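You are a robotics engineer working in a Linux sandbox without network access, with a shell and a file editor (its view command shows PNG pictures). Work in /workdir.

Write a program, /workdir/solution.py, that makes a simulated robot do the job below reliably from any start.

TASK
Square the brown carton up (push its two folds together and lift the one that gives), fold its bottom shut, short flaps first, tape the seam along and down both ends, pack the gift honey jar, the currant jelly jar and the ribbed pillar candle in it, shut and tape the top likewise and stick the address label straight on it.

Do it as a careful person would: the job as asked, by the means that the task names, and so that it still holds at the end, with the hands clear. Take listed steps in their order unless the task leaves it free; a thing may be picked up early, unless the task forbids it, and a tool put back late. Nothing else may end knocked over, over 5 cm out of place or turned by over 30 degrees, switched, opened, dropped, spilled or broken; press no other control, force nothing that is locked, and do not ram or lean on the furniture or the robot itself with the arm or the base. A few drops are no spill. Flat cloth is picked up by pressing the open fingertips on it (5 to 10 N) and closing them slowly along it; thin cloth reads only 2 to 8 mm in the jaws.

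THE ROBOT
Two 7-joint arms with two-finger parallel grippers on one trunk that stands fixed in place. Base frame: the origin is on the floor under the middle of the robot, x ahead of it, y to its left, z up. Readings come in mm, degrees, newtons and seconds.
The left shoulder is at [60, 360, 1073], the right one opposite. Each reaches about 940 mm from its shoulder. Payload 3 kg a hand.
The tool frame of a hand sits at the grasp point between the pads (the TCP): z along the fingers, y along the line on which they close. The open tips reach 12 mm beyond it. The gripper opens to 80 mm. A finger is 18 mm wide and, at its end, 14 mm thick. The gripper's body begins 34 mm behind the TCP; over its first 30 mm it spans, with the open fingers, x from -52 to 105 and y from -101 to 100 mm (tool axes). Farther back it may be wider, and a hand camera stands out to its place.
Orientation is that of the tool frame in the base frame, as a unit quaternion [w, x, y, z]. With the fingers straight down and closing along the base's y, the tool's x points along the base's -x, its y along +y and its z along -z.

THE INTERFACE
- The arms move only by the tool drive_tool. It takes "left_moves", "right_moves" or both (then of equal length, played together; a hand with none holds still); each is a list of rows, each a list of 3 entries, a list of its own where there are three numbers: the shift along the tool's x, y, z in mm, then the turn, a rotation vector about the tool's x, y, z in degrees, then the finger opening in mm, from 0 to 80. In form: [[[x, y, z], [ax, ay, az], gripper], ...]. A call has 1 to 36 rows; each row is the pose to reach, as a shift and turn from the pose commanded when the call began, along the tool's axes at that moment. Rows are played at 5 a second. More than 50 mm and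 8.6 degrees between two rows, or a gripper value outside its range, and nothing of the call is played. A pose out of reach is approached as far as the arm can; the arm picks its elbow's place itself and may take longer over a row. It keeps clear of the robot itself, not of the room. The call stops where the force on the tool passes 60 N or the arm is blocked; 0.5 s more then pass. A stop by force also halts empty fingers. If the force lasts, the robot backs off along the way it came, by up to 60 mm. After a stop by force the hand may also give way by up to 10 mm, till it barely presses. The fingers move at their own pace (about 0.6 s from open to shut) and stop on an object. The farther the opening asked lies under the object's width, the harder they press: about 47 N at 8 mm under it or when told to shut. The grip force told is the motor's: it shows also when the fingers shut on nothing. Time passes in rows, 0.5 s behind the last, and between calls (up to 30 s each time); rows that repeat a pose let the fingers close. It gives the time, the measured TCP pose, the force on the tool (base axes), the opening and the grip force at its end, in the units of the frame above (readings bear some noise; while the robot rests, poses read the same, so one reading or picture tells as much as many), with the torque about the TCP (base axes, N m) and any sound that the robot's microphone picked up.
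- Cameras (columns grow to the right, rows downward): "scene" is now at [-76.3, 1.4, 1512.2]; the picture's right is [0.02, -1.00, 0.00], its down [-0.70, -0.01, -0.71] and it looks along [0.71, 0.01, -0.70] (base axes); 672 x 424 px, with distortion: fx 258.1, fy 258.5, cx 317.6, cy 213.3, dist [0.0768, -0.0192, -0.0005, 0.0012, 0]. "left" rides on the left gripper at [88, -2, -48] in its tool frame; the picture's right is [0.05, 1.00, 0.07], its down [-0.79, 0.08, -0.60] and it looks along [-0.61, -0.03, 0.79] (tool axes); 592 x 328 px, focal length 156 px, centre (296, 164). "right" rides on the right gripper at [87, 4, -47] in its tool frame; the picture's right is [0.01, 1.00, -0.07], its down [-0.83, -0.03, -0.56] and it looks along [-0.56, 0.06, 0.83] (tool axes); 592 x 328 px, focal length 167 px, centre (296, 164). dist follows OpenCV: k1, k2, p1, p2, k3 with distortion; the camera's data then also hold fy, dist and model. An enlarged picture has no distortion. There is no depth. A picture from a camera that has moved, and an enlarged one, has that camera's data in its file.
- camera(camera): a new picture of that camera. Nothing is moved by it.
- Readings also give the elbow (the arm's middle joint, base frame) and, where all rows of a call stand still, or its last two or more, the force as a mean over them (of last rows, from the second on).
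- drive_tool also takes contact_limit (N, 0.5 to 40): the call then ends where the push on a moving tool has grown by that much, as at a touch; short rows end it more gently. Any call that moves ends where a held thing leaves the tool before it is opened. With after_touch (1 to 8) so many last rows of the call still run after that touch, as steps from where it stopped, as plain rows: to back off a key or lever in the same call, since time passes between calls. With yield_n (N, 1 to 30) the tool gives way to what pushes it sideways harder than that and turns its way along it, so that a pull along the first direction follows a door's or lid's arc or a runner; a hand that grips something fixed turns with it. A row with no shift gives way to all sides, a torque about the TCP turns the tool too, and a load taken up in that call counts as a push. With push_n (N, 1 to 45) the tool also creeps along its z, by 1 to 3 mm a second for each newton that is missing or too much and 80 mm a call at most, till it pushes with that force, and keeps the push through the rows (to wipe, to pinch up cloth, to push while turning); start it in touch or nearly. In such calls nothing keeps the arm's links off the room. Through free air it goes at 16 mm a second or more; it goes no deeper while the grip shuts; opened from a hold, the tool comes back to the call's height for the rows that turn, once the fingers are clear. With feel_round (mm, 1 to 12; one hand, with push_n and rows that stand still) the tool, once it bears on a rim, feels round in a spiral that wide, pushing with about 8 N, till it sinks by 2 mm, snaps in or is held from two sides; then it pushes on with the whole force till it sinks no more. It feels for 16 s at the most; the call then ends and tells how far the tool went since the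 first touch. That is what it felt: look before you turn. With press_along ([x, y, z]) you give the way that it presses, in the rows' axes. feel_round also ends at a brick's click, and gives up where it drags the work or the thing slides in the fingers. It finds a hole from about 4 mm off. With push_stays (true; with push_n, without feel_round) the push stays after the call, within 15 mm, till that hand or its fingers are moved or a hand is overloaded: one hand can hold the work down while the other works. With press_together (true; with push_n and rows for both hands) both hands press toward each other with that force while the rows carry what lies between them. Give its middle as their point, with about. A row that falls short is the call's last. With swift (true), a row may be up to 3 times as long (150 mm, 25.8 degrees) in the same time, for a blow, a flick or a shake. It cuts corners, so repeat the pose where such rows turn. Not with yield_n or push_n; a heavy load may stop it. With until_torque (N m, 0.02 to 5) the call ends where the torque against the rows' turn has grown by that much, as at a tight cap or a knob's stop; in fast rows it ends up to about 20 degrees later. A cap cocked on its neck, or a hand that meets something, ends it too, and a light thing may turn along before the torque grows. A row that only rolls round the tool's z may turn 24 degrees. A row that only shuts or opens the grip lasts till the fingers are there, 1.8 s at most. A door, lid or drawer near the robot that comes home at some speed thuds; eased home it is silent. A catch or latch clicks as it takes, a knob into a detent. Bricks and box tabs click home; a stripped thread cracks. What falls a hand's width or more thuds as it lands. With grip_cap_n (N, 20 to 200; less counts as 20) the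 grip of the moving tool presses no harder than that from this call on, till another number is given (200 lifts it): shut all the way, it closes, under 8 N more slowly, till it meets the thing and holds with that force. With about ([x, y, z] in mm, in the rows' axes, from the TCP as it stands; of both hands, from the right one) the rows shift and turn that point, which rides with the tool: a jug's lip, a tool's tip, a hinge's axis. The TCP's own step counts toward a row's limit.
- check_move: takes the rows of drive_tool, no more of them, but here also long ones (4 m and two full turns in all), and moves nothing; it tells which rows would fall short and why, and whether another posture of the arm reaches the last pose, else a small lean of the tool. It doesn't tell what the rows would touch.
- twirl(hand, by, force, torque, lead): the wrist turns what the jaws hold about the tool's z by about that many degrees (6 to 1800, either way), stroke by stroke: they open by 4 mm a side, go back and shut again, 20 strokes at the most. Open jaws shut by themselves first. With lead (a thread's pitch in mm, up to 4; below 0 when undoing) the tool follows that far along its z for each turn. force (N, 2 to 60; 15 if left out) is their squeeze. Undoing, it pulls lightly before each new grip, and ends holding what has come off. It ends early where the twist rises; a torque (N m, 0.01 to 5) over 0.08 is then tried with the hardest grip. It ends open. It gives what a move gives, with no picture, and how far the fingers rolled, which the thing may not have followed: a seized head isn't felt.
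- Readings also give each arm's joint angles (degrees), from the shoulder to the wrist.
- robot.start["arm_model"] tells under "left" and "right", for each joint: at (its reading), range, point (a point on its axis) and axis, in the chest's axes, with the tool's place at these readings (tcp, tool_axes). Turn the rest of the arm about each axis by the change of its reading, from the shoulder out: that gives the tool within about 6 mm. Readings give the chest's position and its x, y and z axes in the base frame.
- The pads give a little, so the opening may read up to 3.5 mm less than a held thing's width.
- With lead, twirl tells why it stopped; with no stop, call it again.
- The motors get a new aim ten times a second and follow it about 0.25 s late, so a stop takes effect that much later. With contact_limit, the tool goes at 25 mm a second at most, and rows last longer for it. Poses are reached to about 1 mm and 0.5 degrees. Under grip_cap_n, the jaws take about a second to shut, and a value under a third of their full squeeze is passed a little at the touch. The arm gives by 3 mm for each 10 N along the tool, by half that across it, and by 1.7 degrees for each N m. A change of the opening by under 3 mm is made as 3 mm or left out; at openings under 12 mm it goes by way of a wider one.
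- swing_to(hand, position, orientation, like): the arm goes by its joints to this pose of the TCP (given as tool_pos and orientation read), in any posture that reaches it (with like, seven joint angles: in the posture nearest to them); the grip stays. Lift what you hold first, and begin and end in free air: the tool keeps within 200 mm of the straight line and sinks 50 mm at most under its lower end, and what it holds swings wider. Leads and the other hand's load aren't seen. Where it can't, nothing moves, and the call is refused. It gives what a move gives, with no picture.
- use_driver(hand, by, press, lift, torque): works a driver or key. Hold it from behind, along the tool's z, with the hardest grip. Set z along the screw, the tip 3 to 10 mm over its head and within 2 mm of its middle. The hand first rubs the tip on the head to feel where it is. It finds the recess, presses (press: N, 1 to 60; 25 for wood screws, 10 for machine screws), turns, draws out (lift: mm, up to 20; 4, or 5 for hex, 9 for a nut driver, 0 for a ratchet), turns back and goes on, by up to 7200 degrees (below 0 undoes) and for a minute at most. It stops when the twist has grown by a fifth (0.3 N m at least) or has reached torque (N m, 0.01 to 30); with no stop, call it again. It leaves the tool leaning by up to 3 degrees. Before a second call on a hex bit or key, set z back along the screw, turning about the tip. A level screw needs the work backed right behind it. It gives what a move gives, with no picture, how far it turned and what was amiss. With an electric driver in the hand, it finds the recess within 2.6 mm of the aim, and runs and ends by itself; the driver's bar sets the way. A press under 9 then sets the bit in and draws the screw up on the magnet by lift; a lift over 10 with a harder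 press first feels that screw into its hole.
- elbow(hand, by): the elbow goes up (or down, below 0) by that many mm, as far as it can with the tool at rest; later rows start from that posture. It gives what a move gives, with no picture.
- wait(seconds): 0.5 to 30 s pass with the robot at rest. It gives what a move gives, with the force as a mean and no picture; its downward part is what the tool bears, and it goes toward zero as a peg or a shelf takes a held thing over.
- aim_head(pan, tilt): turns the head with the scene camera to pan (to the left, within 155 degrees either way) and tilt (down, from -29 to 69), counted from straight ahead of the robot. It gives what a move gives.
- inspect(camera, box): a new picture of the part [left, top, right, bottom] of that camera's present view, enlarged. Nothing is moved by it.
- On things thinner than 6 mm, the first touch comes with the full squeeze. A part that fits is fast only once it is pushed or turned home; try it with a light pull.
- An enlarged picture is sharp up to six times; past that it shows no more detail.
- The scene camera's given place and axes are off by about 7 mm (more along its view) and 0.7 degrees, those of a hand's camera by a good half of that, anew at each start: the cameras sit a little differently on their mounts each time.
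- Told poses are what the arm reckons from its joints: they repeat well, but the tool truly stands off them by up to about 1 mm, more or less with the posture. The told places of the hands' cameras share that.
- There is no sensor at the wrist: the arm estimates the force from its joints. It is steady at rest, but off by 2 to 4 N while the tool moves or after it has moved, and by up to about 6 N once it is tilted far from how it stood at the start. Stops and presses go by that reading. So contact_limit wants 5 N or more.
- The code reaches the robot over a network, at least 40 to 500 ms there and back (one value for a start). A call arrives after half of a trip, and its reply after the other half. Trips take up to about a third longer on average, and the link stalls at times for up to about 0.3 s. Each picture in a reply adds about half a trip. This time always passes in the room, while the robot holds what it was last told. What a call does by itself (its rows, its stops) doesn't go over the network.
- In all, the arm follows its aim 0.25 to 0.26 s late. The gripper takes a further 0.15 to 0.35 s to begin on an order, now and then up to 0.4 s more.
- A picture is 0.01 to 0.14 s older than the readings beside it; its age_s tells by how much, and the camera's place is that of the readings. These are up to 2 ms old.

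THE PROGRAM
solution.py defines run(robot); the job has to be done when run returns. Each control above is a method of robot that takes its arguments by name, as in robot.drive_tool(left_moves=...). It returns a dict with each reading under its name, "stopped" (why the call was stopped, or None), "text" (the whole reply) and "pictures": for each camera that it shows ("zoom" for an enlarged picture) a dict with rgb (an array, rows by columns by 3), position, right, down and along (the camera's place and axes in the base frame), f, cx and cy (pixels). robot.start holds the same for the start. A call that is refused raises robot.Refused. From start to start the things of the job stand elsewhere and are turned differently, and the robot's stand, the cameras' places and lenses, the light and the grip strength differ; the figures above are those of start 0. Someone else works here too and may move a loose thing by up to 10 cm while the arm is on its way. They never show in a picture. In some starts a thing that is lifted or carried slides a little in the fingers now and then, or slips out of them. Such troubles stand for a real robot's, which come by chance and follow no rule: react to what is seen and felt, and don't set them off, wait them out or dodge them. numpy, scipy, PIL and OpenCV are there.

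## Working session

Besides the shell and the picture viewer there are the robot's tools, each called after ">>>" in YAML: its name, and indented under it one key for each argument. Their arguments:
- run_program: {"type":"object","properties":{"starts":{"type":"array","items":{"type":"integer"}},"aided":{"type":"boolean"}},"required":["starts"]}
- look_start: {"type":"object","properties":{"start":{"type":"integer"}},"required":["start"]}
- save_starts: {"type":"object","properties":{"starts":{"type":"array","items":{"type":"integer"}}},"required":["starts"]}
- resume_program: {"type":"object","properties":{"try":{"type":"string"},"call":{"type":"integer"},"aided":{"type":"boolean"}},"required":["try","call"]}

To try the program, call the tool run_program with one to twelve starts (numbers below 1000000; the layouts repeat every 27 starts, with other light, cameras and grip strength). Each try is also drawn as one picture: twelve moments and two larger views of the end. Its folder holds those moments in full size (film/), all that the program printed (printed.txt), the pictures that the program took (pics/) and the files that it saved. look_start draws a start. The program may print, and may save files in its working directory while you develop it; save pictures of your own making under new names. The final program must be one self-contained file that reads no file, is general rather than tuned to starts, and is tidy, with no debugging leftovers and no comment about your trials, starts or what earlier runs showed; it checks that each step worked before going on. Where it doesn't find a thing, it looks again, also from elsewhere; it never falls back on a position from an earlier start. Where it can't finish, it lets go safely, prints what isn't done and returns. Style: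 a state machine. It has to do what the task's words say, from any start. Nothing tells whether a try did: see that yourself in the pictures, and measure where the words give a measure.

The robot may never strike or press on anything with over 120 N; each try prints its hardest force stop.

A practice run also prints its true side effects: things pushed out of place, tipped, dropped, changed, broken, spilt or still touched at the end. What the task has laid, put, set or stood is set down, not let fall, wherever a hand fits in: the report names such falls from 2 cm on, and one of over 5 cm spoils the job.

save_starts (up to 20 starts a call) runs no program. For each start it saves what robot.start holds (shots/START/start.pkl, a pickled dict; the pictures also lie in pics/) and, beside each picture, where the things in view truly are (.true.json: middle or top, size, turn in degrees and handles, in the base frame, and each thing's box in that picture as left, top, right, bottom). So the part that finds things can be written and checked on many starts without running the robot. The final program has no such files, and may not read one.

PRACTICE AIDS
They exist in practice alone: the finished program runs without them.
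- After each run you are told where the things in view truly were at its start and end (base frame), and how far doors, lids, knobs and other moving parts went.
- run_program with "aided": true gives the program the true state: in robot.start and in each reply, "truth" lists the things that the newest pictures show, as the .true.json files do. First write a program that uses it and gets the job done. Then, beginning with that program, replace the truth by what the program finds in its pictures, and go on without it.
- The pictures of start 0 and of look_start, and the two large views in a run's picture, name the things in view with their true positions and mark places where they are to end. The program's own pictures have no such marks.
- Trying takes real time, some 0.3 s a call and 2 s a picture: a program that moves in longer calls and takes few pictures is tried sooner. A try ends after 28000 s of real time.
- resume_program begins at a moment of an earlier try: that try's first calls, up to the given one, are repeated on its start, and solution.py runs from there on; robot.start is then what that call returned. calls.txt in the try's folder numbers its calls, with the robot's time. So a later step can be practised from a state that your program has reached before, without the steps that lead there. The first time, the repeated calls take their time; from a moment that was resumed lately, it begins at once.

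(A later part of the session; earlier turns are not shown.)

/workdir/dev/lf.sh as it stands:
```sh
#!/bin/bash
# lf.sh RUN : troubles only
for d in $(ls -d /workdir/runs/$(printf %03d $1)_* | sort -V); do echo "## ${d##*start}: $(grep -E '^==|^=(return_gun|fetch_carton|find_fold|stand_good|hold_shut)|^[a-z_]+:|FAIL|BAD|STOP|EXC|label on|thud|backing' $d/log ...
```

>>> run_program:
  starts: [165,178,196,191,192,197,198,199,200,201,203,204]
  aided: true

```text
start 165: the program ran to its end; ended at 1371 s after 669 calls; force stops 0; side effects: none; picture: runs/110_start165/film.png
truly, at the start (base frame, mm): brown carton middle [680.0, -236.0, 741.0], turned -79.0 degrees; gift honey jar middle [690.0, -37.0, 774.0], turned 170.0 degrees; brown carton inside top [639.0, -245.0, 823.0], turned -79.0 degrees; currant jelly jar middle [639.0, 101.0, 774.0], turned -45.0 degrees; ribbed pillar candle middle [598.0, 13.0, 769.0], turned 45.0 degrees; address label middle [861.0, -31.0, 815.0], turned -98.0 degrees; brown carton left bottom flap middle [591.0, -224.0, 748.0], turned to 0.0 degrees (shut 90.0, open 0.0); brown carton front bottom flap middle [593.0, -254.0, 741.0], turned to 0.0 degrees (shut 90.0, open 0.0); brown carton back bottom flap middle [625.0, -411.0, 751.0], turned to 0.0 degrees (shut 90.0, open 0.0); brown carton left wall middle [674.0, -207.0, 748.0], turned to 2.0 degrees (shut 90.0, open 0.0); brown carton back wall middle [712.0, -393.0, 751.0], turned to 178.0 degrees (shut 90.0, open 0.0); parcel string ball middle [786.0, 276.0, 770.0], turned -72.0 degrees; brown carton left top flap middle [757.0, -190.0, 748.0], turned to 0.0 degrees (shut 90.0, open 0.0); brown carton front top flap middle [767.0, -219.0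, 741.0], turned to 0.0 degrees (shut 90.0, open 0.0); brown carton back top flap middle [799.0, -375.0, 751.0], turned to 0.0 degrees (shut 90.0, open 0.0)
truly, at the end (base frame, mm): brown carton middle [710.0, -83.0, 789.0], turned -30.0 degrees; gift honey jar middle [629.0, -139.0, 782.0], turned 175.0 degrees; brown carton inside top [670.0, -154.0, 747.0], turned -30.0 degrees; currant jelly jar middle [711.0, -183.0, 782.0], turned -48.0 degrees; ribbed pillar candle middle [693.0, -117.0, 773.0], turned -137.0 degrees; address label middle [684.0, -119.0, 839.0], turned -120.0 degrees
truly, parts that move: brown carton left bottom flap turns from 90 (shut) to 0 (open) degrees: 0 at the start, 0 to 90 on the way, 89.7 at the end; brown carton front bottom flap turns from 90 (shut) to 0 (open) degrees: 0 at the start, -131.4 to 90.3 on the way, 90 at the end; brown carton back bottom flap turns from 90 (shut) to 0 (open) degrees: 0 at the start, -8.7 to 90.3 on the way, 90 at the end; brown carton left wall turns from 90 (shut) to 0 (open) degrees: 2 at the start, 2 to 135 on the way, 88.8 at the end; brown carton back wall turns from 90 (shut) to 0 (open) degrees: 178 at the start, 45 to 178 on the way, 91.2 at the end; brown carton left top flap turns from 90 (shut) to 0 (open) degrees: 0 at the start, -40.2 to 101 on the way, 89.9 at the end; brown carton front top flap turns from 90 (shut) to 0 (open) degrees: 0 at the start, -101.2 to 90.3 on the way, 90.2 at the end; brown carton back top flap turns from 90 (shut) to 0 (open) degrees: 0 at the start, -132.1 to 90.3 on the way, 90.1 at the end

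start 178: the program ran to its end; ended at 1390 s after 686 calls; force stops 0; side effects: none; picture: runs/110_start178/film.png
truly, at the start (base frame, mm): brown carton middle [732.0, -231.0, 750.0], turned -116.0 degrees; gift honey jar middle [879.0, 53.0, 783.0], turned -95.0 degrees; brown carton inside top [694.0, -212.0, 832.0], turned -116.0 degrees; currant jelly jar middle [790.0, 118.0, 783.0], turned 24.0 degrees; ribbed pillar candle middle [643.0, 31.0, 778.0], turned 88.0 degrees; address label middle [853.0, -46.0, 823.0], turned -97.0 degrees; brown carton back bottom flap middle [582.0, -335.0, 759.0], turned to 0.0 degrees (shut 90.0, open 0.0); brown carton right bottom flap middle [572.0, -364.0, 753.0], turned to -0.0 degrees (shut 90.0, open 0.0); brown carton front bottom flap middle [652.0, -191.0, 750.0], turned to 0.0 degrees (shut 90.0, open 0.0); parcel string ball middle [777.0, 263.0, 778.0], turned -141.0 degrees; brown carton back wall middle [661.0, -374.0, 759.0], turned to 178.0 degrees (shut 90.0, open 0.0); brown carton left bottom flap middle [669.0, -166.0, 757.0], turned to 0.0 degrees (shut 90.0, open 0.0); brown carton left wall middle [745.0, -204.0, 757.0], turned to 2.0 degrees (shut 90.0, open 0.0); brown carton back top flap middle [741.0, -413.0, 759.0], turned to 0.0 degrees (shut 90.0, open 0.0); brown carton front top flap middle [812.0, -270.0, 750.0], turned to 0.0 degrees (shut 90.0, open 0.0); brown carton left top flap middle [822.0, -241.0, 757.0], turned to 0.0 degrees (shut 90.0, open 0.0)
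truly, at the end (base frame, mm): brown carton middle [696.0, -112.0, 798.0], turned -30.0 degrees; gift honey jar middle [613.0, -168.0, 790.0], turned -58.0 degrees; brown carton inside top [655.0, -183.0, 756.0], turned -30.0 degrees; currant jelly jar middle [695.0, -214.0, 790.0], turned -165.0 degrees; ribbed pillar candle middle [678.0, -148.0, 782.0], turned 76.0 degrees; address label middle [675.0, -150.0, 848.0], turned -120.0 degrees
truly, parts that move: brown carton back bottom flap turns from 90 (shut) to 0 (open) degrees: 0 at the start, -4.7 to 90.3 on the way, 90 at the end; brown carton right bottom flap turns from 90 (shut) to 0 (open) degrees: -0 at the start, -0 to 113.3 on the way, 89.7 at the end; brown carton front bottom flap turns from 90 (shut) to 0 (open) degrees: 0 at the start, -132.2 to 90.3 on the way, 90 at the end; brown carton back wall turns from 90 (shut) to 0 (open) degrees: 178 at the start, 45 to 178 on the way, 91.9 at the end; brown carton left bottom flap turns from 90 (shut) to 0 (open) degrees: 0 at the start, 0 to 115.5 on the way, 89.7 at the end; brown carton left wall turns from 90 (shut) to 0 (open) degrees: 2 at the start, 2 to 135 on the way, 88.1 at the end; brown carton back top flap turns from 90 (shut) to 0 (open) degrees: 0 at the start, -133 to 90.3 on the way, 90.1 at the end; brown carton front top flap turns from 90 (shut) to 0 (open) degrees: 0 at the start, -97.8 to 90.3 on the way, 90.2 at the end

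start 196: the program ran to its end; ended at 581 s after 249 calls; force stops 0; side effects: none; picture: runs/110_start196/film.png
truly, at the start (base frame, mm): brown carton middle [686.0, -234.0, 750.0], turned -86.0 degrees; gift honey jar middle [621.0, -4.0, 783.0], turned 41.0 degrees; brown carton inside top [644.0, -236.0, 832.0], turned -86.0 degrees; currant jelly jar middle [726.0, -41.0, 783.0], turned -114.0 degrees; ribbed pillar candle middle [714.0, 130.0, 778.0], turned -4.0 degrees; address label middle [861.0, 44.0, 823.0], turned -103.0 degrees; brown carton front bottom flap middle [598.0, -239.0, 750.0], turned to 0.0 degrees (shut 90.0, open 0.0); brown carton back bottom flap middle [608.0, -399.0, 759.0], turned to 0.0 degrees (shut 90.0, open 0.0); brown carton left bottom flap middle [600.0, -209.0, 757.0], turned to 0.0 degrees (shut 90.0, open 0.0); brown carton left wall middle [684.0, -204.0, 757.0], turned to 2.0 degrees (shut 90.0, open 0.0); brown carton back wall middle [696.0, -393.0, 759.0], turned to 178.0 degrees (shut 90.0, open 0.0)
truly, at the end (base frame, mm): brown carton middle [638.0, -205.0, 877.0], turned -31.0 degrees; gift honey jar middle [614.0, 141.0, 783.0], turned 42.0 degrees; brown carton inside top [680.0, -135.0, 919.0], turned -31.0 degrees; currant jelly jar middle [623.0, 226.0, 783.0], turned -115.0 degrees; ribbed pillar candle middle [714.0, 130.0, 778.0], turned -4.0 degrees; address label middle [861.0, 44.0, 823.0], turned -103.0 degrees
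truly, parts that move: brown carton front bottom flap turns from 90 (shut) to 0 (open) degrees: 0 at the start, -135.2 to 90.3 on the way, 35.9 at the end; brown carton back bottom flap turns from 90 (shut) to 0 (open) degrees: 0 at the start, -3.1 to 90.3 on the way, 51.1 at the end; brown carton left bottom flap turns from 90 (shut) to 0 (open) degrees: 0 at the start, -1.2 to 112.7 on the way, 86.8 at the end; brown carton left wall turns from 90 (shut) to 0 (open) degrees: 2 at the start, 2 to 135 on the way, 89.5 at the end; brown carton back wall turns from 90 (shut) to 0 (open) degrees: 178 at the start, 45 to 178 on the way, 90.5 at the end; brown carton left top flap turns from 90 (shut) to 0 (open) degrees: 0 at the start, 0 to 0.4 on the way, 0.3 at the end; brown carton front top flap turns from 90 (shut) to 0 (open) degrees: 0 at the start, -2.2 to 0.9 on the way, 0.6 at the end; brown carton right bottom flap turns from 90 (shut) to 0 (open) degrees: -0 at the start, -0 to 113 on the way, 90 at the end

start 191: the program ran to its end; ended at 1456 s after 580 calls; force stops 0; side effects: none; picture: runs/110_start191/film.png
truly, at the start (base frame, mm): brown carton middle [696.0, -253.0, 751.0], turned -98.0 degrees; gift honey jar middle [735.0, -83.0, 784.0], turned 71.0 degrees; brown carton inside top [654.0, -247.0, 833.0], turned -98.0 degrees; currant jelly jar middle [754.0, 133.0, 784.0], turned 48.0 degrees; ribbed pillar candle middle [701.0, 3.0, 779.0], turned 50.0 degrees; address label middle [849.0, 11.0, 825.0], turned -117.0 degrees; brown carton back bottom flap middle [585.0, -399.0, 761.0], turned to 0.0 degrees (shut 90.0, open 0.0); brown carton back wall middle [673.0, -411.0, 761.0], turned to 178.0 degrees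 (shut 90.0, open 0.0); brown carton front bottom flap middle [608.0, -240.0, 751.0], turned to 0.0 degrees (shut 90.0, open 0.0); brown carton left bottom flap middle [616.0, -211.0, 758.0], turned to 0.0 degrees (shut 90.0, open 0.0); parcel string ball middle [737.0, 223.0, 779.0], turned -70.0 degrees; brown carton left wall middle [700.0, -223.0, 758.0], turned to 2.0 degrees (shut 90.0, open 0.0); brown carton back top flap middle [761.0, -424.0, 761.0], turned to 0.0 degrees (shut 90.0, open 0.0); brown carton front top flap middle [784.0, -266.0, 751.0], turned to 0.0 degrees (shut 90.0, open 0.0); brown carton left top flap middle [784.0, -236.0, 758.0], turned to 0.0 degrees (shut 90.0, open 0.0); label feeder middle [872.0, -1.0, 787.0], turned -117.0 degrees
truly, at the end (base frame, mm): brown carton middle [710.0, -83.0, 799.0], turned -30.0 degrees; gift honey jar middle [711.0, -185.0, 791.0], turned 116.0 degrees; brown carton inside top [669.0, -154.0, 757.0], turned -30.0 degrees; currant jelly jar middle [626.0, -139.0, 791.0], turned 46.0 degrees; ribbed pillar candle middle [693.0, -118.0, 783.0], turned 49.0 degrees; address label middle [680.0, -117.0, 849.0], turned -120.0 degrees
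truly, parts that move: brown carton back bottom flap turns from 90 (shut) to 0 (open) degrees: 0 at the start, -3.4 to 90.3 on the way, 90 at the end; brown carton back wall turns from 90 (shut) to 0 (open) degrees: 178 at the start, 45 to 178 on the way, 91.3 at the end; brown carton front bottom flap turns from 90 (shut) to 0 (open) degrees: 0 at the start, -136.3 to 90.3 on the way, 90 at the end; brown carton left bottom flap turns from 90 (shut) to 0 (open) degrees: 0 at the start, -0.1 to 114.8 on the way, 89.7 at the end; brown carton left wall turns from 90 (shut) to 0 (open) degrees: 2 at the start, 2 to 135 on the way, 88.7 at the end; brown carton back top flap turns from 90 (shut) to 0 (open) degrees: 0 at the start, -131.6 to 90.3 on the way, 90.1 at the end; brown carton front top flap turns from 90 (shut) to 0 (open) degrees: 0 at the start, -99.8 to 90.3 on the way, 90.2 at the end; brown carton left top flap turns from 90 (shut) to 0 (open) degrees: 0 at the start, -41.3 to 101 on the way, 89.9 at the end

start 192: the program ran to its end; ended at 1293 s after 592 calls; force stops 0; side effects: none; picture: runs/110_start192/film.png
truly, at the start (base frame, mm): brown carton middle [680.0, -236.0, 741.0], turned -79.0 degrees; gift honey jar middle [690.0, -37.0, 774.0], turned 170.0 degrees; brown carton inside top [639.0, -245.0, 823.0], turned -79.0 degrees; currant jelly jar middle [639.0, 101.0, 774.0], turned -45.0 degrees; ribbed pillar candle middle [598.0, 13.0, 769.0], turned 45.0 degrees; address label middle [861.0, -31.0, 815.0], turned -98.0 degrees; brown carton left bottom flap middle [591.0, -224.0, 748.0], turned to 0.0 degrees (shut 90.0, open 0.0); brown carton front bottom flap middle [593.0, -254.0, 741.0], turned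 to 0.0 degrees (shut 90.0, open 0.0); brown carton back bottom flap middle [625.0, -411.0, 751.0], turned to 0.0 degrees (shut 90.0, open 0.0); brown carton left wall middle [674.0, -207.0, 748.0], turned to 2.0 degrees (shut 90.0, open 0.0); parcel string ball middle [786.0, 276.0, 770.0], turned -72.0 degrees; brown carton back wall middle [712.0, -393.0, 751.0], turned to 178.0 degrees (shut 90.0, open 0.0); label feeder middle [887.0, -35.0, 777.0], turned -98.0 degrees; brown carton left top flap middle [757.0, -190.0, 748.0], turned to 0.0 degrees (shut 90.0, open 0.0); brown carton front top flap middle [767.0, -219.0, 741.0], turned to 0.0 degrees (shut 90.0, open 0.0); brown carton back top flap middle [799.0, -375.0, 751.0], turned to 0.0 degrees (shut 90.0, open 0.0)
truly, at the end (base frame, mm): brown carton middle [721.0, -81.0, 789.0], turned -28.0 degrees; gift honey jar middle [642.0, -137.0, 782.0], turned 169.0 degrees; brown carton inside top [683.0, -153.0, 747.0], turned -28.0 degrees; currant jelly jar middle [724.0, -187.0, 782.0], turned -47.0 degrees; ribbed pillar candle middle [706.0, -121.0, 773.0], turned -136.0 degrees; address label middle [701.0, -119.0, 839.0], turned -118.0 degrees
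truly, parts that move: brown carton left bottom flap turns from 90 (shut) to 0 (open) degrees: 0 at the start, -0.7 to 117.2 on the way, 89.7 at the end; brown carton front bottom flap turns from 90 (shut) to 0 (open) degrees: 0 at the start, -135.1 to 90.3 on the way, 90 at the end; brown carton back bottom flap turns from 90 (shut) to 0 (open) degrees: 0 at the start, -4.3 to 90.3 on the way, 90 at the end; brown carton left wall turns from 90 (shut) to 0 (open) degrees: 2 at the start, 2 to 135 on the way, 88.8 at the end; brown carton back wall turns from 90 (shut) to 0 (open) degrees: 178 at the start, 45 to 178 on the way, 91.2 at the end; brown carton left top flap turns from 90 (shut) to 0 (open) degrees: 0 at the start, -44 to 101 on the way, 89.9 at the end; brown carton front top flap turns from 90 (shut) to 0 (open) degrees: 0 at the start, -101.8 to 90.3 on the way, 90.2 at the end; brown carton back top flap turns from 90 (shut) to 0 (open) degrees: 0 at the start, -133.7 to 90.3 on the way, 90.1 at the end

start 197: the program ran to its end; ended at 1457 s after 647 calls; force stops 0; side effects: none; picture: runs/110_start197/film.png
truly, at the start (base frame, mm): gift honey jar middle [812.0, 178.0, 784.0], turned 29.0 degrees; brown carton inside top [691.0, -146.0, 832.0], turned -109.0 degrees; currant jelly jar middle [626.0, 36.0, 784.0], turned -145.0 degrees; ribbed pillar candle middle [718.0, 15.0, 779.0], turned 138.0 degrees; address label middle [864.0, 39.0, 824.0], turned -96.0 degrees; brown carton back bottom flap middle [594.0, -281.0, 760.0], turned to 0.0 degrees (shut 90.0, open 0.0); brown carton right bottom flap middle [587.0, -311.0, 753.0], turned to -0.0 degrees (shut 90.0, open 0.0); brown carton back wall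 middle [678.0, -310.0, 760.0], turned to 178.0 degrees (shut 90.0, open 0.0); brown carton back top flap middle [761.0, -340.0, 760.0], turned to 0.0 degrees (shut 90.0, open 0.0); brown carton front bottom flap middle [646.0, -130.0, 750.0], turned to 0.0 degrees (shut 90.0, open 0.0); brown carton left bottom flap middle [660.0, -103.0, 757.0], turned to 0.0 degrees (shut 90.0, open 0.0); brown carton left wall middle [740.0, -131.0, 757.0], turned to 2.0 degrees (shut 90.0, open 0.0); parcel string ball middle [877.0, 343.0, 779.0], turned -80.0 degrees; label feeder middle [889.0, 37.0, 786.0], turned -96.0 degrees; red tape gun middle [716.0, -592.0, 778.0], turned -4.0 degrees; brown carton left top flap middle [820.0, -159.0, 757.0], turned to 0.0 degrees (shut 90.0, open 0.0)
truly, at the end (base frame, mm): brown carton middle [733.0, -76.0, 799.0], turned -29.0 degrees; gift honey jar middle [649.0, -115.0, 791.0], turned 61.0 degrees; brown carton inside top [693.0, -147.0, 756.0], turned -29.0 degrees; currant jelly jar middle [734.0, -181.0, 791.0], turned 33.0 degrees; ribbed pillar candle middle [715.0, -112.0, 782.0], turned 133.0 degrees; address label middle [705.0, -114.0, 849.0], turned -120.0 degrees
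truly, parts that move: brown carton back bottom flap turns from 90 (shut) to 0 (open) degrees: 0 at the start, -4.2 to 90.3 on the way, 90 at the end; brown carton right bottom flap turns from 90 (shut) to 0 (open) degrees: -0 at the start, -0 to 114.3 on the way, 89.7 at the end; brown carton back wall turns from 90 (shut) to 0 (open) degrees: 178 at the start, 45 to 178 on the way, 91.7 at the end; brown carton back top flap turns from 90 (shut) to 0 (open) degrees: 0 at the start, -135.5 to 90.3 on the way, 90.1 at the end; brown carton front bottom flap turns from 90 (shut) to 0 (open) degrees: 0 at the start, -135.1 to 90.3 on the way, 90 at the end; brown carton left bottom flap turns from 90 (shut) to 0 (open) degrees: 0 at the start, -0.6 to 116.6 on the way, 89.7 at the end; brown carton left wall turns from 90 (shut) to 0 (open) degrees: 2 at the start, 2 to 135 on the way, 88.3 at the end; brown carton left top flap turns from 90 (shut) to 0 (open) degrees: 0 at the start, -34.7 to 101.2 on the way, 89.9 at the end

start 198: the program ran to its end; ended at 415 s after 197 calls; force stops 0; side effects: none; picture: runs/110_start198/film.png
truly, at the start (base frame, mm): brown carton middle [688.0, -39.0, 732.0], turned -86.0 degrees; gift honey jar middle [807.0, 313.0, 765.0], turned -30.0 degrees; brown carton inside top [646.0, -42.0, 814.0], turned -86.0 degrees; currant jelly jar middle [709.0, 159.0, 765.0], turned -72.0 degrees; ribbed pillar candle middle [638.0, 316.0, 760.0], turned -141.0 degrees; address label middle [903.0, 125.0, 805.0], turned -94.0 degrees; brown carton back bottom flap middle [611.0, -204.0, 741.0], turned to 0.0 degrees (shut 90.0, open 0.0); brown carton front bottom flap middle [599.0, -45.0, 732.0],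 turned to 0.0 degrees (shut 90.0, open 0.0); brown carton left bottom flap middle [601.0, -15.0, 739.0], turned to 0.0 degrees (shut 90.0, open 0.0); brown carton back wall middle [699.0, -198.0, 741.0], turned to 178.0 degrees (shut 90.0, open 0.0); brown carton left wall middle [686.0, -9.0, 739.0], turned to 2.0 degrees (shut 90.0, open 0.0); brown carton back top flap middle [788.0, -192.0, 741.0], turned to 0.0 degrees (shut 90.0, open 0.0); brown carton left top flap middle [770.0, -2.0, 739.0], turned to 0.0 degrees (shut 90.0, open 0.0); brown carton front top flap middle [776.0, -32.0, 732.0], turned to 0.0 degrees (shut 90.0, open 0.0)
truly, at the end (base frame, mm): brown carton middle [656.0, -206.0, 859.0], turned -31.0 degrees; gift honey jar middle [807.0, 313.0, 765.0], turned -30.0 degrees; brown carton inside top [698.0, -136.0, 901.0], turned -31.0 degrees; currant jelly jar middle [757.0, 195.0, 765.0], turned -72.0 degrees; ribbed pillar candle middle [638.0, 316.0, 760.0], turned -141.0 degrees; address label middle [903.0, 125.0, 805.0], turned -94.0 degrees
truly, parts that move: brown carton back bottom flap turns from 90 (shut) to 0 (open) degrees: 0 at the start, -4.9 to 90.3 on the way, 51.3 at the end; brown carton front bottom flap turns from 90 (shut) to 0 (open) degrees: 0 at the start, -135.7 to 90.3 on the way, 36.3 at the end; brown carton left bottom flap turns from 90 (shut) to 0 (open) degrees: 0 at the start, -0.4 to 115.4 on the way, 86.8 at the end; brown carton back wall turns from 90 (shut) to 0 (open) degrees: 178 at the start, 45 to 178 on the way, 90.6 at the end; brown carton left wall turns from 90 (shut) to 0 (open) degrees: 2 at the start, 2 to 135 on the way, 89.4 at the end; brown carton back top flap turns from 90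 (shut) to 0 (open) degrees: 0 at the start, -0.2 to 2.6 on the way, 0.3 at the end; brown carton left top flap turns from 90 (shut) to 0 (open) degrees: 0 at the start, 0 to 0 on the way, -0 at the end; brown carton front top flap turns from 90 (shut) to 0 (open) degrees: 0 at the start, -2.6 to 2.2 on the way, 1.2 at the end

start 199: the program ran to its end; ended at 1349 s after 639 calls; force stops 0; side effects: none; picture: runs/110_start199/film.png
truly, at the start (base frame, mm): gift honey jar middle [816.0, 256.0, 775.0], turned 81.0 degrees; brown carton inside top [709.0, -101.0, 823.0], turned -85.0 degrees; currant jelly jar middle [730.0, 106.0, 775.0], turned -149.0 degrees; ribbed pillar candle middle [603.0, 277.0, 770.0], turned 88.0 degrees; address label middle [827.0, 146.0, 815.0], turned -86.0 degrees; brown carton back bottom flap middle [676.0, -265.0, 751.0], turned to 0.0 degrees (shut 90.0, open 0.0); brown carton back wall middle [764.0, -257.0, 751.0], turned to 178.0 degrees (shut 90.0, open 0.0); brown carton front bottom flap middle [662.0, -105.0, 741.0], turned to 0.0 degrees (shut 90.0, open 0.0); brown carton left bottom flap middle [663.0, -75.0, 748.0], turned to 0.0 degrees (shut 90.0, open 0.0); brown carton left wall middle [748.0, -68.0, 748.0], turned to 2.0 degrees (shut 90.0, open 0.0); brown carton back top flap middle [853.0, -250.0, 751.0], turned to 0.0 degrees (shut 90.0, open 0.0); brown carton front top flap middle [839.0, -90.0, 741.0], turned to 0.0 degrees (shut 90.0, open 0.0); brown carton left top flap middle [833.0, -61.0, 748.0], turned to 0.0 degrees (shut 90.0, open 0.0); red tape gun middle [785.0, -496.0, 769.0], turned -15.0 degrees; parcel string ball middle [783.0, 366.0, 770.0], turned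 -69.0 degrees
truly, at the end (base frame, mm): brown carton middle [717.0, -83.0, 790.0], turned -29.0 degrees; gift honey jar middle [716.0, -184.0, 782.0], turned -102.0 degrees; brown carton inside top [677.0, -154.0, 747.0], turned -29.0 degrees; currant jelly jar middle [636.0, -139.0, 782.0], turned -152.0 degrees; ribbed pillar candle middle [701.0, -119.0, 773.0], turned 87.0 degrees; address label middle [690.0, -117.0, 840.0], turned -120.0 degrees
truly, parts that move: brown carton back bottom flap turns from 90 (shut) to 0 (open) degrees: 0 at the start, -7.4 to 90.3 on the way, 90 at the end; brown carton back wall turns from 90 (shut) to 0 (open) degrees: 178 at the start, 45 to 178 on the way, 91.6 at the end; brown carton front bottom flap turns from 90 (shut) to 0 (open) degrees: 0 at the start, -133.1 to 90.3 on the way, 90 at the end; brown carton left bottom flap turns from 90 (shut) to 0 (open) degrees: 0 at the start, 0 to 116.3 on the way, 89.7 at the end; brown carton left wall turns from 90 (shut) to 0 (open) degrees: 2 at the start, 2 to 135 on the way, 88.4 at the end; brown carton back top flap turns from 90 (shut) to 0 (open) degrees: 0 at the start, -131.1 to 90.3 on the way, 90.1 at the end; brown carton front top flap turns from 90 (shut) to 0 (open) degrees: 0 at the start, -99.7 to 90.3 on the way, 90.2 at the end; brown carton left top flap turns from 90 (shut) to 0 (open) degrees: 0 at the start, -40.9 to 101 on the way, 89.9 at the end

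start 200: the program ran to its end; ended at 1285 s after 612 calls; force stops 0; side effects: none; picture: runs/110_start200/film.png
truly, at the start (base frame, mm): brown carton middle [670.0, -159.0, 732.0], turned -75.0 degrees; gift honey jar middle [650.0, 47.0, 765.0], turned 156.0 degrees; brown carton inside top [629.0, -169.0, 814.0], turned -75.0 degrees; currant jelly jar middle [648.0, 228.0, 765.0], turned 170.0 degrees; ribbed pillar candle middle [624.0, 122.0, 760.0], turned 68.0 degrees; address label middle [855.0, 105.0, 806.0], turned -114.0 degrees; brown carton left bottom flap middle [580.0, -151.0, 739.0], turned to 0.0 degrees (shut 90.0, open 0.0); brown carton front bottom flap middle [584.0, -181.0, 732.0], turned to 0.0 degrees (shut 90.0, open 0.0); brown carton left wall middle [662.0, -130.0, 739.0], turned to 2.0 degrees (shut 90.0, open 0.0); brown carton back bottom flap middle [625.0, -336.0, 742.0], turned to 0.0 degrees (shut 90.0, open 0.0); parcel string ball middle [716.0, 402.0, 760.0], turned -100.0 degrees; brown carton back wall middle [710.0, -313.0, 742.0], turned to 178.0 degrees (shut 90.0, open 0.0); brown carton left top flap middle [745.0, -108.0, 739.0], turned to 0.0 degrees (shut 90.0, open 0.0); brown carton front top flap middle [756.0, -136.0, 732.0], turned to 0.0 degrees (shut 90.0, open 0.0); brown carton back top flap middle [796.0, -291.0, 742.0], turned to 0.0 degrees (shut 90.0, open 0.0)
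truly, at the end (base frame, mm): brown carton middle [708.0, -83.0, 780.0], turned -30.0 degrees; gift honey jar middle [708.0, -186.0, 772.0], turned -30.0 degrees; brown carton inside top [668.0, -154.0, 738.0], turned -30.0 degrees; currant jelly jar middle [625.0, -137.0, 772.0], turned 161.0 degrees; ribbed pillar candle middle [690.0, -117.0, 764.0], turned 70.0 degrees; address label middle [682.0, -117.0, 830.0], turned -119.0 degrees
truly, parts that move: brown carton left bottom flap turns from 90 (shut) to 0 (open) degrees: 0 at the start, 0 to 90 on the way, 89.7 at the end; brown carton front bottom flap turns from 90 (shut) to 0 (open) degrees: 0 at the start, -130.8 to 90.3 on the way, 90 at the end; brown carton left wall turns from 90 (shut) to 0 (open) degrees: 2 at the start, 2 to 135 on the way, 89.3 at the end; brown carton back bottom flap turns from 90 (shut) to 0 (open) degrees: 0 at the start, -6.9 to 90.3 on the way, 90 at the end; brown carton back wall turns from 90 (shut) to 0 (open) degrees: 178 at the start, 45 to 178 on the way, 90.7 at the end; brown carton left top flap turns from 90 (shut) to 0 (open) degrees: 0 at the start, -42.2 to 101 on the way, 89.9 at the end; brown carton front top flap turns from 90 (shut) to 0 (open) degrees: 0 at the start, -100.8 to 90.3 on the way, 90.2 at the end; brown carton back top flap turns from 90 (shut) to 0 (open) degrees: 0 at the start, -130.4 to 90.3 on the way, 90.1 at the end

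start 201: the program ran to its end; ended at 1191 s after 572 calls; force stops 0; side effects: none; picture: runs/110_start201/film.png
truly, at the start (base frame, mm): brown carton middle [629.0, -263.0, 749.0], turned -63.0 degrees; gift honey jar middle [785.0, 79.0, 782.0], turned -113.0 degrees; brown carton inside top [591.0, -281.0, 831.0], turned -63.0 degrees; currant jelly jar middle [586.0, -28.0, 782.0], turned 139.0 degrees; ribbed pillar candle middle [683.0, 98.0, 777.0], turned 156.0 degrees; address label middle [793.0, -45.0, 822.0], turned -93.0 degrees; brown carton left bottom flap middle [539.0, -274.0, 756.0], turned to 0.0 degrees (shut 90.0, open 0.0); parcel string ball middle [728.0, 262.0, 777.0], turned -65.0 degrees; brown carton front bottom flap middle [549.0, -302.0, 749.0], turned to 0.0 degrees (shut 90.0, open 0.0); brown carton left wall middle [615.0, -236.0, 756.0], turned to 2.0 degrees (shut 90.0, open 0.0); brown carton left top flap middle [691.0, -198.0, 756.0], turned to 0.0 degrees (shut 90.0, open 0.0); brown carton back bottom flap middle [621.0, -445.0, 759.0], turned to 0.0 degrees (shut 90.0, open 0.0); brown carton front top flap middle [708.0, -223.0, 749.0], turned to 0.0 degrees (shut 90.0, open 0.0); brown carton back wall middle [700.0, -406.0, 759.0], turned to 178.0 degrees (shut 90.0, open 0.0); label feeder middle [819.0, -46.0, 785.0], turned -93.0 degrees; brown carton back top flap middle [780.0, -366.0, 759.0], turned to 0.0 degrees (shut 90.0, open 0.0)
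truly, at the end (base frame, mm): brown carton middle [703.0, -135.0, 797.0], turned -28.0 degrees; gift honey jar middle [622.0, -194.0, 789.0], turned -122.0 degrees; brown carton inside top [665.0, -207.0, 755.0], turned -28.0 degrees; currant jelly jar middle [705.0, -236.0, 789.0], turned 129.0 degrees; ribbed pillar candle middle [685.0, -170.0, 781.0], turned 146.0 degrees; address label middle [678.0, -171.0, 847.0], turned -118.0 degrees
truly, parts that move: brown carton left bottom flap turns from 90 (shut) to 0 (open) degrees: 0 at the start, -1.2 to 118.4 on the way, 89.7 at the end; brown carton front bottom flap turns from 90 (shut) to 0 (open) degrees: 0 at the start, -135.7 to 90.3 on the way, 90 at the end; brown carton left wall turns from 90 (shut) to 0 (open) degrees: 2 at the start, 2 to 135 on the way, 88.5 at the end; brown carton left top flap turns from 90 (shut) to 0 (open) degrees: 0 at the start, -31.6 to 101 on the way, 89.9 at the end; brown carton back bottom flap turns from 90 (shut) to 0 (open) degrees: 0 at the start, -5.3 to 90.3 on the way, 90 at the end; brown carton front top flap turns from 90 (shut) to 0 (open) degrees: 0 at the start, -99.3 to 90.3 on the way, 90.2 at the end; brown carton back wall turns from 90 (shut) to 0 (open) degrees: 178 at the start, 45 to 178 on the way, 91.5 at the end; brown carton back top flap turns from 90 (shut) to 0 (open) degrees: 0 at the start, -135.5 to 90.3 on the way, 90.1 at the end

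start 203: the program ran to its end; ended at 1300 s after 622 calls; force stops 0; side effects: none; picture: runs/110_start203/film.png
truly, at the start (base frame, mm): brown carton middle [738.0, -308.0, 733.0], turned -87.0 degrees; gift honey jar middle [664.0, -61.0, 766.0], turned 17.0 degrees; brown carton inside top [696.0, -310.0, 815.0], turned -87.0 degrees; currant jelly jar middle [886.0, 61.0, 766.0], turned -82.0 degrees; ribbed pillar candle middle [720.0, 119.0, 761.0], turned 103.0 degrees; address label middle [851.0, -83.0, 807.0], turned -108.0 degrees; brown carton back bottom flap middle [659.0, -472.0, 743.0], turned to 0.0 degrees (shut 90.0, open 0.0); brown carton front bottom flap middle [650.0, -313.0, 733.0], turned to 0.0 degrees (shut 90.0, open 0.0); brown carton left bottom flap middle [652.0, -282.0, 740.0], turned to 0.0 degrees (shut 90.0, open 0.0); parcel string ball middle [821.0, 262.0, 761.0], turned -94.0 degrees; brown carton back wall middle [748.0, -467.0, 743.0], turned to 178.0 degrees (shut 90.0, open 0.0); brown carton left wall middle [736.0, -277.0, 740.0], turned to 2.0 degrees (shut 90.0, open 0.0); brown carton back top flap middle [836.0, -462.0, 743.0], turned to 0.0 degrees (shut 90.0, open 0.0); brown carton front top flap middle [827.0, -302.0, 733.0], turned to 0.0 degrees (shut 90.0, open 0.0); brown carton left top flap middle [821.0, -273.0, 740.0], turned to 0.0 degrees (shut 90.0, open 0.0)
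truly, at the end (base frame, mm): brown carton middle [725.0, -119.0, 781.0], turned -29.0 degrees; gift honey jar middle [718.0, -219.0, 773.0], turned -172.0 degrees; brown carton inside top [686.0, -191.0, 739.0], turned -29.0 degrees; currant jelly jar middle [642.0, -175.0, 773.0], turned -48.0 degrees; ribbed pillar candle middle [707.0, -156.0, 765.0], turned 138.0 degrees; address label middle [701.0, -155.0, 831.0], turned -118.0 degrees
truly, parts that move: brown carton back bottom flap turns from 90 (shut) to 0 (open) degrees: 0 at the start, -5.2 to 90.3 on the way, 90 at the end; brown carton front bottom flap turns from 90 (shut) to 0 (open) degrees: 0 at the start, -135.9 to 90.3 on the way, 90 at the end; brown carton left bottom flap turns from 90 (shut) to 0 (open) degrees: 0 at the start, -0.9 to 115.9 on the way, 89.7 at the end; brown carton back wall turns from 90 (shut) to 0 (open) degrees: 178 at the start, 45 to 178 on the way, 91.2 at the end; brown carton left wall turns from 90 (shut) to 0 (open) degrees: 2 at the start, 2 to 135 on the way, 88.8 at the end; brown carton back top flap turns from 90 (shut) to 0 (open) degrees: 0 at the start, -135.8 to 90.3 on the way, 90.1 at the end; brown carton front top flap turns from 90 (shut) to 0 (open) degrees: 0 at the start, -96.8 to 90.3 on the way, 90.2 at the end; brown carton left top flap turns from 90 (shut) to 0 (open) degrees: 0 at the start, -34.3 to 101 on the way, 89.9 at the end

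start 204: the program ran to its end; ended at 395 s after 199 calls; force stops 0; side effects: none; picture: runs/110_start204/film.png
truly, at the start (base frame, mm): brown carton middle [647.0, -114.0, 738.0], turned -91.0 degrees; gift honey jar middle [637.0, 263.0, 771.0], turned 73.0 degrees; brown carton inside top [605.0, -113.0, 820.0], turned -91.0 degrees; currant jelly jar middle [774.0, 178.0, 771.0], turned 115.0 degrees; ribbed pillar candle middle [675.0, 74.0, 766.0], turned 143.0 degrees; address label middle [853.0, 103.0, 811.0], turned -93.0 degrees; brown carton back bottom flap middle [556.0, -272.0, 748.0], turned to 0.0 degrees (shut 90.0, open 0.0); brown carton front bottom flap middle [558.0, -113.0, 738.0], turned to 0.0 degrees (shut 90.0, open 0.0); brown carton back wall middle [644.0, -274.0, 748.0], turned to 178.0 degrees (shut 90.0, open 0.0); brown carton left bottom flap middle [563.0, -82.0, 745.0], turned to 0.0 degrees (shut 90.0, open 0.0); parcel string ball middle [806.0, 387.0, 766.0], turned -64.0 degrees; brown carton left wall middle [648.0, -84.0, 745.0], turned to 2.0 degrees (shut 90.0, open 0.0); brown carton back top flap middle [733.0, -276.0, 748.0], turned to 0.0 degrees (shut 90.0, open 0.0); brown carton front top flap middle [736.0, -116.0, 738.0], turned to 0.0 degrees (shut 90.0, open 0.0); brown carton left top flap middle [733.0, -86.0, 745.0], turned to 0.0 degrees (shut 90.0, open 0.0); label feeder middle [879.0, 102.0, 774.0], turned -93.0 degrees
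truly, at the end (base frame, mm): brown carton middle [647.0, -212.0, 865.0], turned -31.0 degrees; gift honey jar middle [637.0, 263.0, 771.0], turned 73.0 degrees; brown carton inside top [689.0, -141.0, 907.0], turned -31.0 degrees; currant jelly jar middle [774.0, 178.0, 771.0], turned 115.0 degrees; ribbed pillar candle middle [717.0, 244.0, 766.0], turned 143.0 degrees; address label middle [853.0, 103.0, 811.0], turned -93.0 degrees
truly, parts that move: brown carton back bottom flap turns from 90 (shut) to 0 (open) degrees: 0 at the start, -4.9 to 90.3 on the way, 51.2 at the end; brown carton front bottom flap turns from 90 (shut) to 0 (open) degrees: 0 at the start, -135.8 to 90.3 on the way, 34.8 at the end; brown carton back wall turns from 90 (shut) to 0 (open) degrees: 178 at the start, 45 to 178 on the way, 90.5 at the end; brown carton left bottom flap turns from 90 (shut) to 0 (open) degrees: 0 at the start, -1.2 to 117.5 on the way, 86.9 at the end; brown carton left wall turns from 90 (shut) to 0 (open) degrees: 2 at the start, 2 to 135 on the way, 89.5 at the end; brown carton back top flap turns from 90 (shut) to 0 (open) degrees: 0 at the start, -0.3 to 2.6 on the way, 0.1 at the end; brown carton front top flap turns from 90 (shut) to 0 (open) degrees: 0 at the start, -2.3 to 1.7 on the way, 1.2 at the end; brown carton left top flap turns from 90 (shut) to 0 (open) degrees: 0 at the start, 0 to 0 on the way, -0 at the end
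```

```bash
cd /workdir/dev; ./lf.sh 110 150
```

```text
## 165: fold_short: a hand met something in its way ['bot.gently(script["crease second"])'] @210 turn_over: the short flap does not give way to the finger ['self.poke_in(script)'] @368 label on lid -2,-1,0 turn -0.1 == end @667 t=1369 
## 178:  label on lid 4,-1,0 turn -0.3 == end @684 t=1388 
## 191:  label on lid -4,-0,0 turn -0.1 == end @578 t=1452 
## 192:  label on lid 5,-0,0 turn 0.0 == end @590 t=1291 
## 196:  good jel [726.0, -41.0, 783.0]0 FAIL good jel [726.0, -41.0, 783.0]0 FAIL fetch_gun: the tape gun is not to be seen ['if self.has_moved(gun.c, eyes.gun_near(gun, "'] @222 fetch_gun: the tape gun is not to be seen ['if self.has_moved(gun.c, eyes.gun_near(gun, "'] @231 fetch_gun: the tape gun is not to be seen ['if self.has_moved(gun.c, eyes.gun_near(gun, "'] @240 == end @247 t=579 
## 197:  [379] carry:16 r 613,-159,874 F0,0,-0 g29 STOP row 2 (right hand): the held thing left the tool; the commanded pose is no pack: stopped in row 2 (right hand): the held thing left the tool; the commande ['self.carry(good, place, scripts)'] @379 good jel [615.0, -162.0, 791.0]0 FAIL label on lid -4,-4,0 turn -0.9 == end @645 t=1454 
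## 198: fetch_gun: the tape gun is not to be seen ['if self.has_moved(gun.c, eyes.gun_near(gun, "'] @170 fetch_gun: the tape gun is not to be seen ['if self.has_moved(gun.c, eyes.gun_near(gun, "'] @179 fetch_gun: the tape gun is not to be seen ['if self.has_moved(gun.c, eyes.gun_near(gun, "'] @188 == end @195 t=414 
## 199: turn_over: the flap is not in the jaws ['require(bot.gap("right") > 2, "the flap is no'] @309 [346] reach:2 r 560,-244,875 F6,2,1 g0 STOP row 16 (right hand): the held thing left the tool; the commanded pose is n turn_over: stopped in row 16 (right hand): the held thing left the tool; the co ['bot.reach(script["set down"], 18, 15)'] @346 label on lid -2,-0,0 turn -0.5 == end @637 t=1347 
## 200: fold_short: a hand met something in its way ['bot.gently(script["crease second"])'] @190 label on lid -1,1,0 turn 0.4 == end @610 t=1282 
## 201:  label on lid -2,-1,0 turn 0.1 == end @570 t=1189 
## 203:  label on lid -2,-1,0 turn 0.1 == end @620 t=1298 
## 204: fetch_gun: the tape gun is not to be seen ['if self.has_moved(gun.c, eyes.gun_near(gun, "'] @172 fetch_gun: the tape gun is not to be seen ['if self.has_moved(gun.c, eyes.gun_near(gun, "'] @181 fetch_gun: the tape gun is not to be seen ['if self.has_moved(gun.c, eyes.gun_near(gun, "'] @190 == end @197 t=395 
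```

```bash
cd /workdir/dev; ls /workdir/runs/110_start198/ | grep -i gun; ls /workdir/runs/110_start198/pics | tail -12; cat rp.py; cat tg4.py; grep -n "def gun_marks" -B3 -A50 src/40_vision.py; grep -n "def is_red" -B3 -A25 src/40_vision.py
```

```text
see_0032_gun_.pkl
see_0060_gun_.pkl
see_0166_gun_.pkl
see_0176_gun_.pkl
see_0185_gun_.pkl
st_0164_find_gun.pkl
st_0166_fetch_gun.pkl
st_0174_find_gun.pkl
st_0176_fetch_gun.pkl
st_0183_find_gun.pkl
st_0185_fetch_gun.pkl
216_zoom.json
216_zoom.png
221_zoom.json
221_zoom.png
222_zoom.json
222_zoom.png
225_zoom.json
225_zoom.png
234_scene.json
234_scene.png
235_zoom.json
235_zoom.png
"""replay of recorded finder calls"""
from sv import *
def mkview(P):
    v=View(dict(P,rgb=cv2.imdecode(P['rgb'],1)),np.zeros(6)); v.axes=P['axes']; v.eye=P['eye']; return v
def unplain(x):
    if isinstance(x,tuple) and len(x) and isinstance(x[0],str): return mkview(x[1]) if x[0]=='V' else Box(*x[1:]) if x[0]=='B' else next(g for g in GOODS if g.name==x[1])
    return x
class Rec:
    def __init__(s,f):
        s.f=f; d=pickle.load(open(f,'rb')); s.name=d['name']; s.args=[unplain(x) for x in d['args']]; s.views=[mkview(v) for v in d['views']]; s.T=d['truth']; s.balls=d['balls']
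        s.e=e=Eyes.__new__(Eyes); e.table=d['table']; e.arm_balls=lambda:s.balls; s.view=next((x for x in s.args if isinstance(x,View)),None) or s.views[0]; s.tag=f.split('runs/')[1].replace('_start','/').replace('see_','')[:-4]
    def __call__(s,*a):
        it=iter(s.views+s.views[-1:]*50); s.e.look=lambda *a,**k:next(it)
        try: return getattr(s.e,s.name)(*(a or s.args))
        except Trouble: return None
def recs(pat): return [Rec(f) for f in sorted(glob.glob('/workdir/runs/'+pat+'*.pkl'))]
import rp,pickle,sys,off
from sv import *
old=pickle.load(open('gun_old.pkl','rb')); S=[]
_rq=off.require
def rq(c,m):
    L=sys._getframe(1).f_locals
    if 'scores' in L:
        sc=L['scores']; pl=L['places']; b=sc.max(0); far=np.linalg.norm(pl-pl[b.argmax()],axis=1)>150; k=np.argmax(b*far)
        S.append((round(float(sc.max()),2),round(float((b*far)[k]),2),pl[k][:2].round(),L['guns'][sc[:,k].argmax()].corner))
    _rq(c,m)
off.require=rq
rows=[]
for i,(f,o) in enumerate(old.items()):
    if o and o[2]>0 and i%int(sys.argv[1]): continue
    r=rp.Rec(f); S.clear(); g=r(); rows.append((S[0][1]/S[0][0],r.tag[:12],*S[0],S[-1][0]))
rows.sort(key=lambda x:-x[0])
for x in rows[:8]: print(*x[1:])
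print('true min',sorted(x[2] for x in rows)[:9],'false max',sorted(x[3] for x in rows)[-4:],'fine',sorted(x[-1] for x in rows)[:9])
136-    return sightings
137-
138-
139:def gun_marks(corner):
140-    """Points of the tape gun that show from above, in groups of one colour. Overturned, its plate hides a part."""
141-    up = corner > 0
142-    spokes = ring(range(0, 360, 20) if up else range(50, 131, 10))
143-    handle = product(np.linspace(GUN_BUTT + 6, -35 if up else -85, 4), (-25, -11), (16, 42) if up else (8, 32))
144-    plate = [] if up else [(is_pale, np.array(list(product((-28, 5, 30, 55), (20, -24), [57]))))]
145-    return [(is_red, GUN_HUB + 32 * spokes), (is_orange, GUN_HUB + 43 * spokes), (is_red, np.array([*handle])), *plate]
146-
147-
148-def match_gun(view, places, yaws, corners, least):
149-    """The gun that fits the colours of a picture best, when its point GUN_RED lies at one of the places."""
150-    def shares(gun):
151-        frame = np.array([gun.u, heading(gun.yaw + gun.corner), Z])
152-        for test, marks in gun_marks(gun.corner):
153-            pixels = view.pixel(places[:, None] + (marks - GUN_RED) @ frame)
154-            yield ndimage.map_coordinates(masks[test], pixels.T[::-1], order=1).mean(0)
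155-
156-    require(len(places), "the tape gun is not to be seen")
157-    blur = 1.5 * view.focal / norm(places.mean(0) - view.eye)
158-    masks = {test: ndimage.gaussian_filter(np.float32(test(view.logs)), blur) for test in (is_red, is_orange, is_pale)}
159-    guns = [Box(np.zeros(3), wrap(yaw), corner) for yaw, corner in product(yaws, corners)]
160-    scores = np.array([np.prod(list(shares(gun)), 0) for gun in guns])
161-    require(scores.max() > least, "the tape gun is not to be seen")
162-    best, place = np.unravel_index(scores.argmax(), scores.shape)
163-    return replace(guns[best], c=places[place] - guns[best].at(*GUN_RED))
164-
165-
166-def round_tops(view, places, radius, coloured, least):
167-    """Those of the places that are the top of a plain coloured cylinder, clearest first. Glare may whiten a part."""
168-    def around(radius, down=0, every=1):
169-        return view.colour(places[:, None] + spokes[::every] * radius - Z * down)
170-
171-    places, spokes = places.reshape(-1, 3), ring(range(0, 360, 12))
172-    places = places[(coloured(around(0.7 * radius, every=5)).mean(1) > 1.4 * least - 0.1) & view.shows(places)]
173-    side = around(radius - 3, 8)
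174-    places = places[(coloured(side) | (side[..., 0] > GLARE)).mean(1) > least + 0.44]
175-    inside = around(0.75 * radius)
176-    own = np.median(inside, 1, keepdims=True)
177-    plain = 1 - contrast(inside[..., :2], own[..., :2], 0.3).mean(1)
178-    far = (places - view.eye)[:, :2] @ spokes[:, :2].T > 0
179-    rim = (contrast(around(radius - 1.3), around(radius + 1.3), 0.2) * np.where(far, 1.6, 0.4)).mean(1)
180-    apart = 2 * (contrast(around(radius + 4), own, 0.6) * far).mean(1)
181-    light = own[:, 0, 0] > np.median(view.logs[::8, ::8, 0]) - 0.2
182-    score, found = plain * rim * np.sqrt(apart) * light, []
183-    for i in np.argsort(-score)[:(score > least).sum()]:
184-        if all(norm(places[i] - other) > 2.1 * radius for other in found):
185-            found.append(places[i])
186-    return found
187-
188-
189-def has_neck(view, top):
71-    return (g - b) / np.where(r > 1.9 * np.minimum(g, b), np.maximum(r - b, 1), np.nan)
72-
73-
74:def is_red(colour):
75-    return hue(colour) < 0.3
76-
77-
78-def is_yellow(colour):
79-    return hue(colour) > 0.5
80-
81-
82-def is_orange(colour):
83-    return hue(colour) > 0.3
84-
85-
86-def is_pale(colour):
87-    return np.isnan(hue(colour))
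88-
89-
90-GLARE = math.log(240)
91-COLOURED = {HONEY: is_yellow, JELLY: is_red, CANDLE: is_yellow}
92-
93-
94-def broad(mask, radius):
95-    """The parts of a mask that a disc of this radius fits into."""
96-    disc = cv2.getStructuringElement(cv2.MORPH_ELLIPSE, (2 * round(radius) + 1,) * 2)
97-    return cv2.morphologyEx(np.uint8(mask), cv2.MORPH_OPEN, disc)
98-
99-
```

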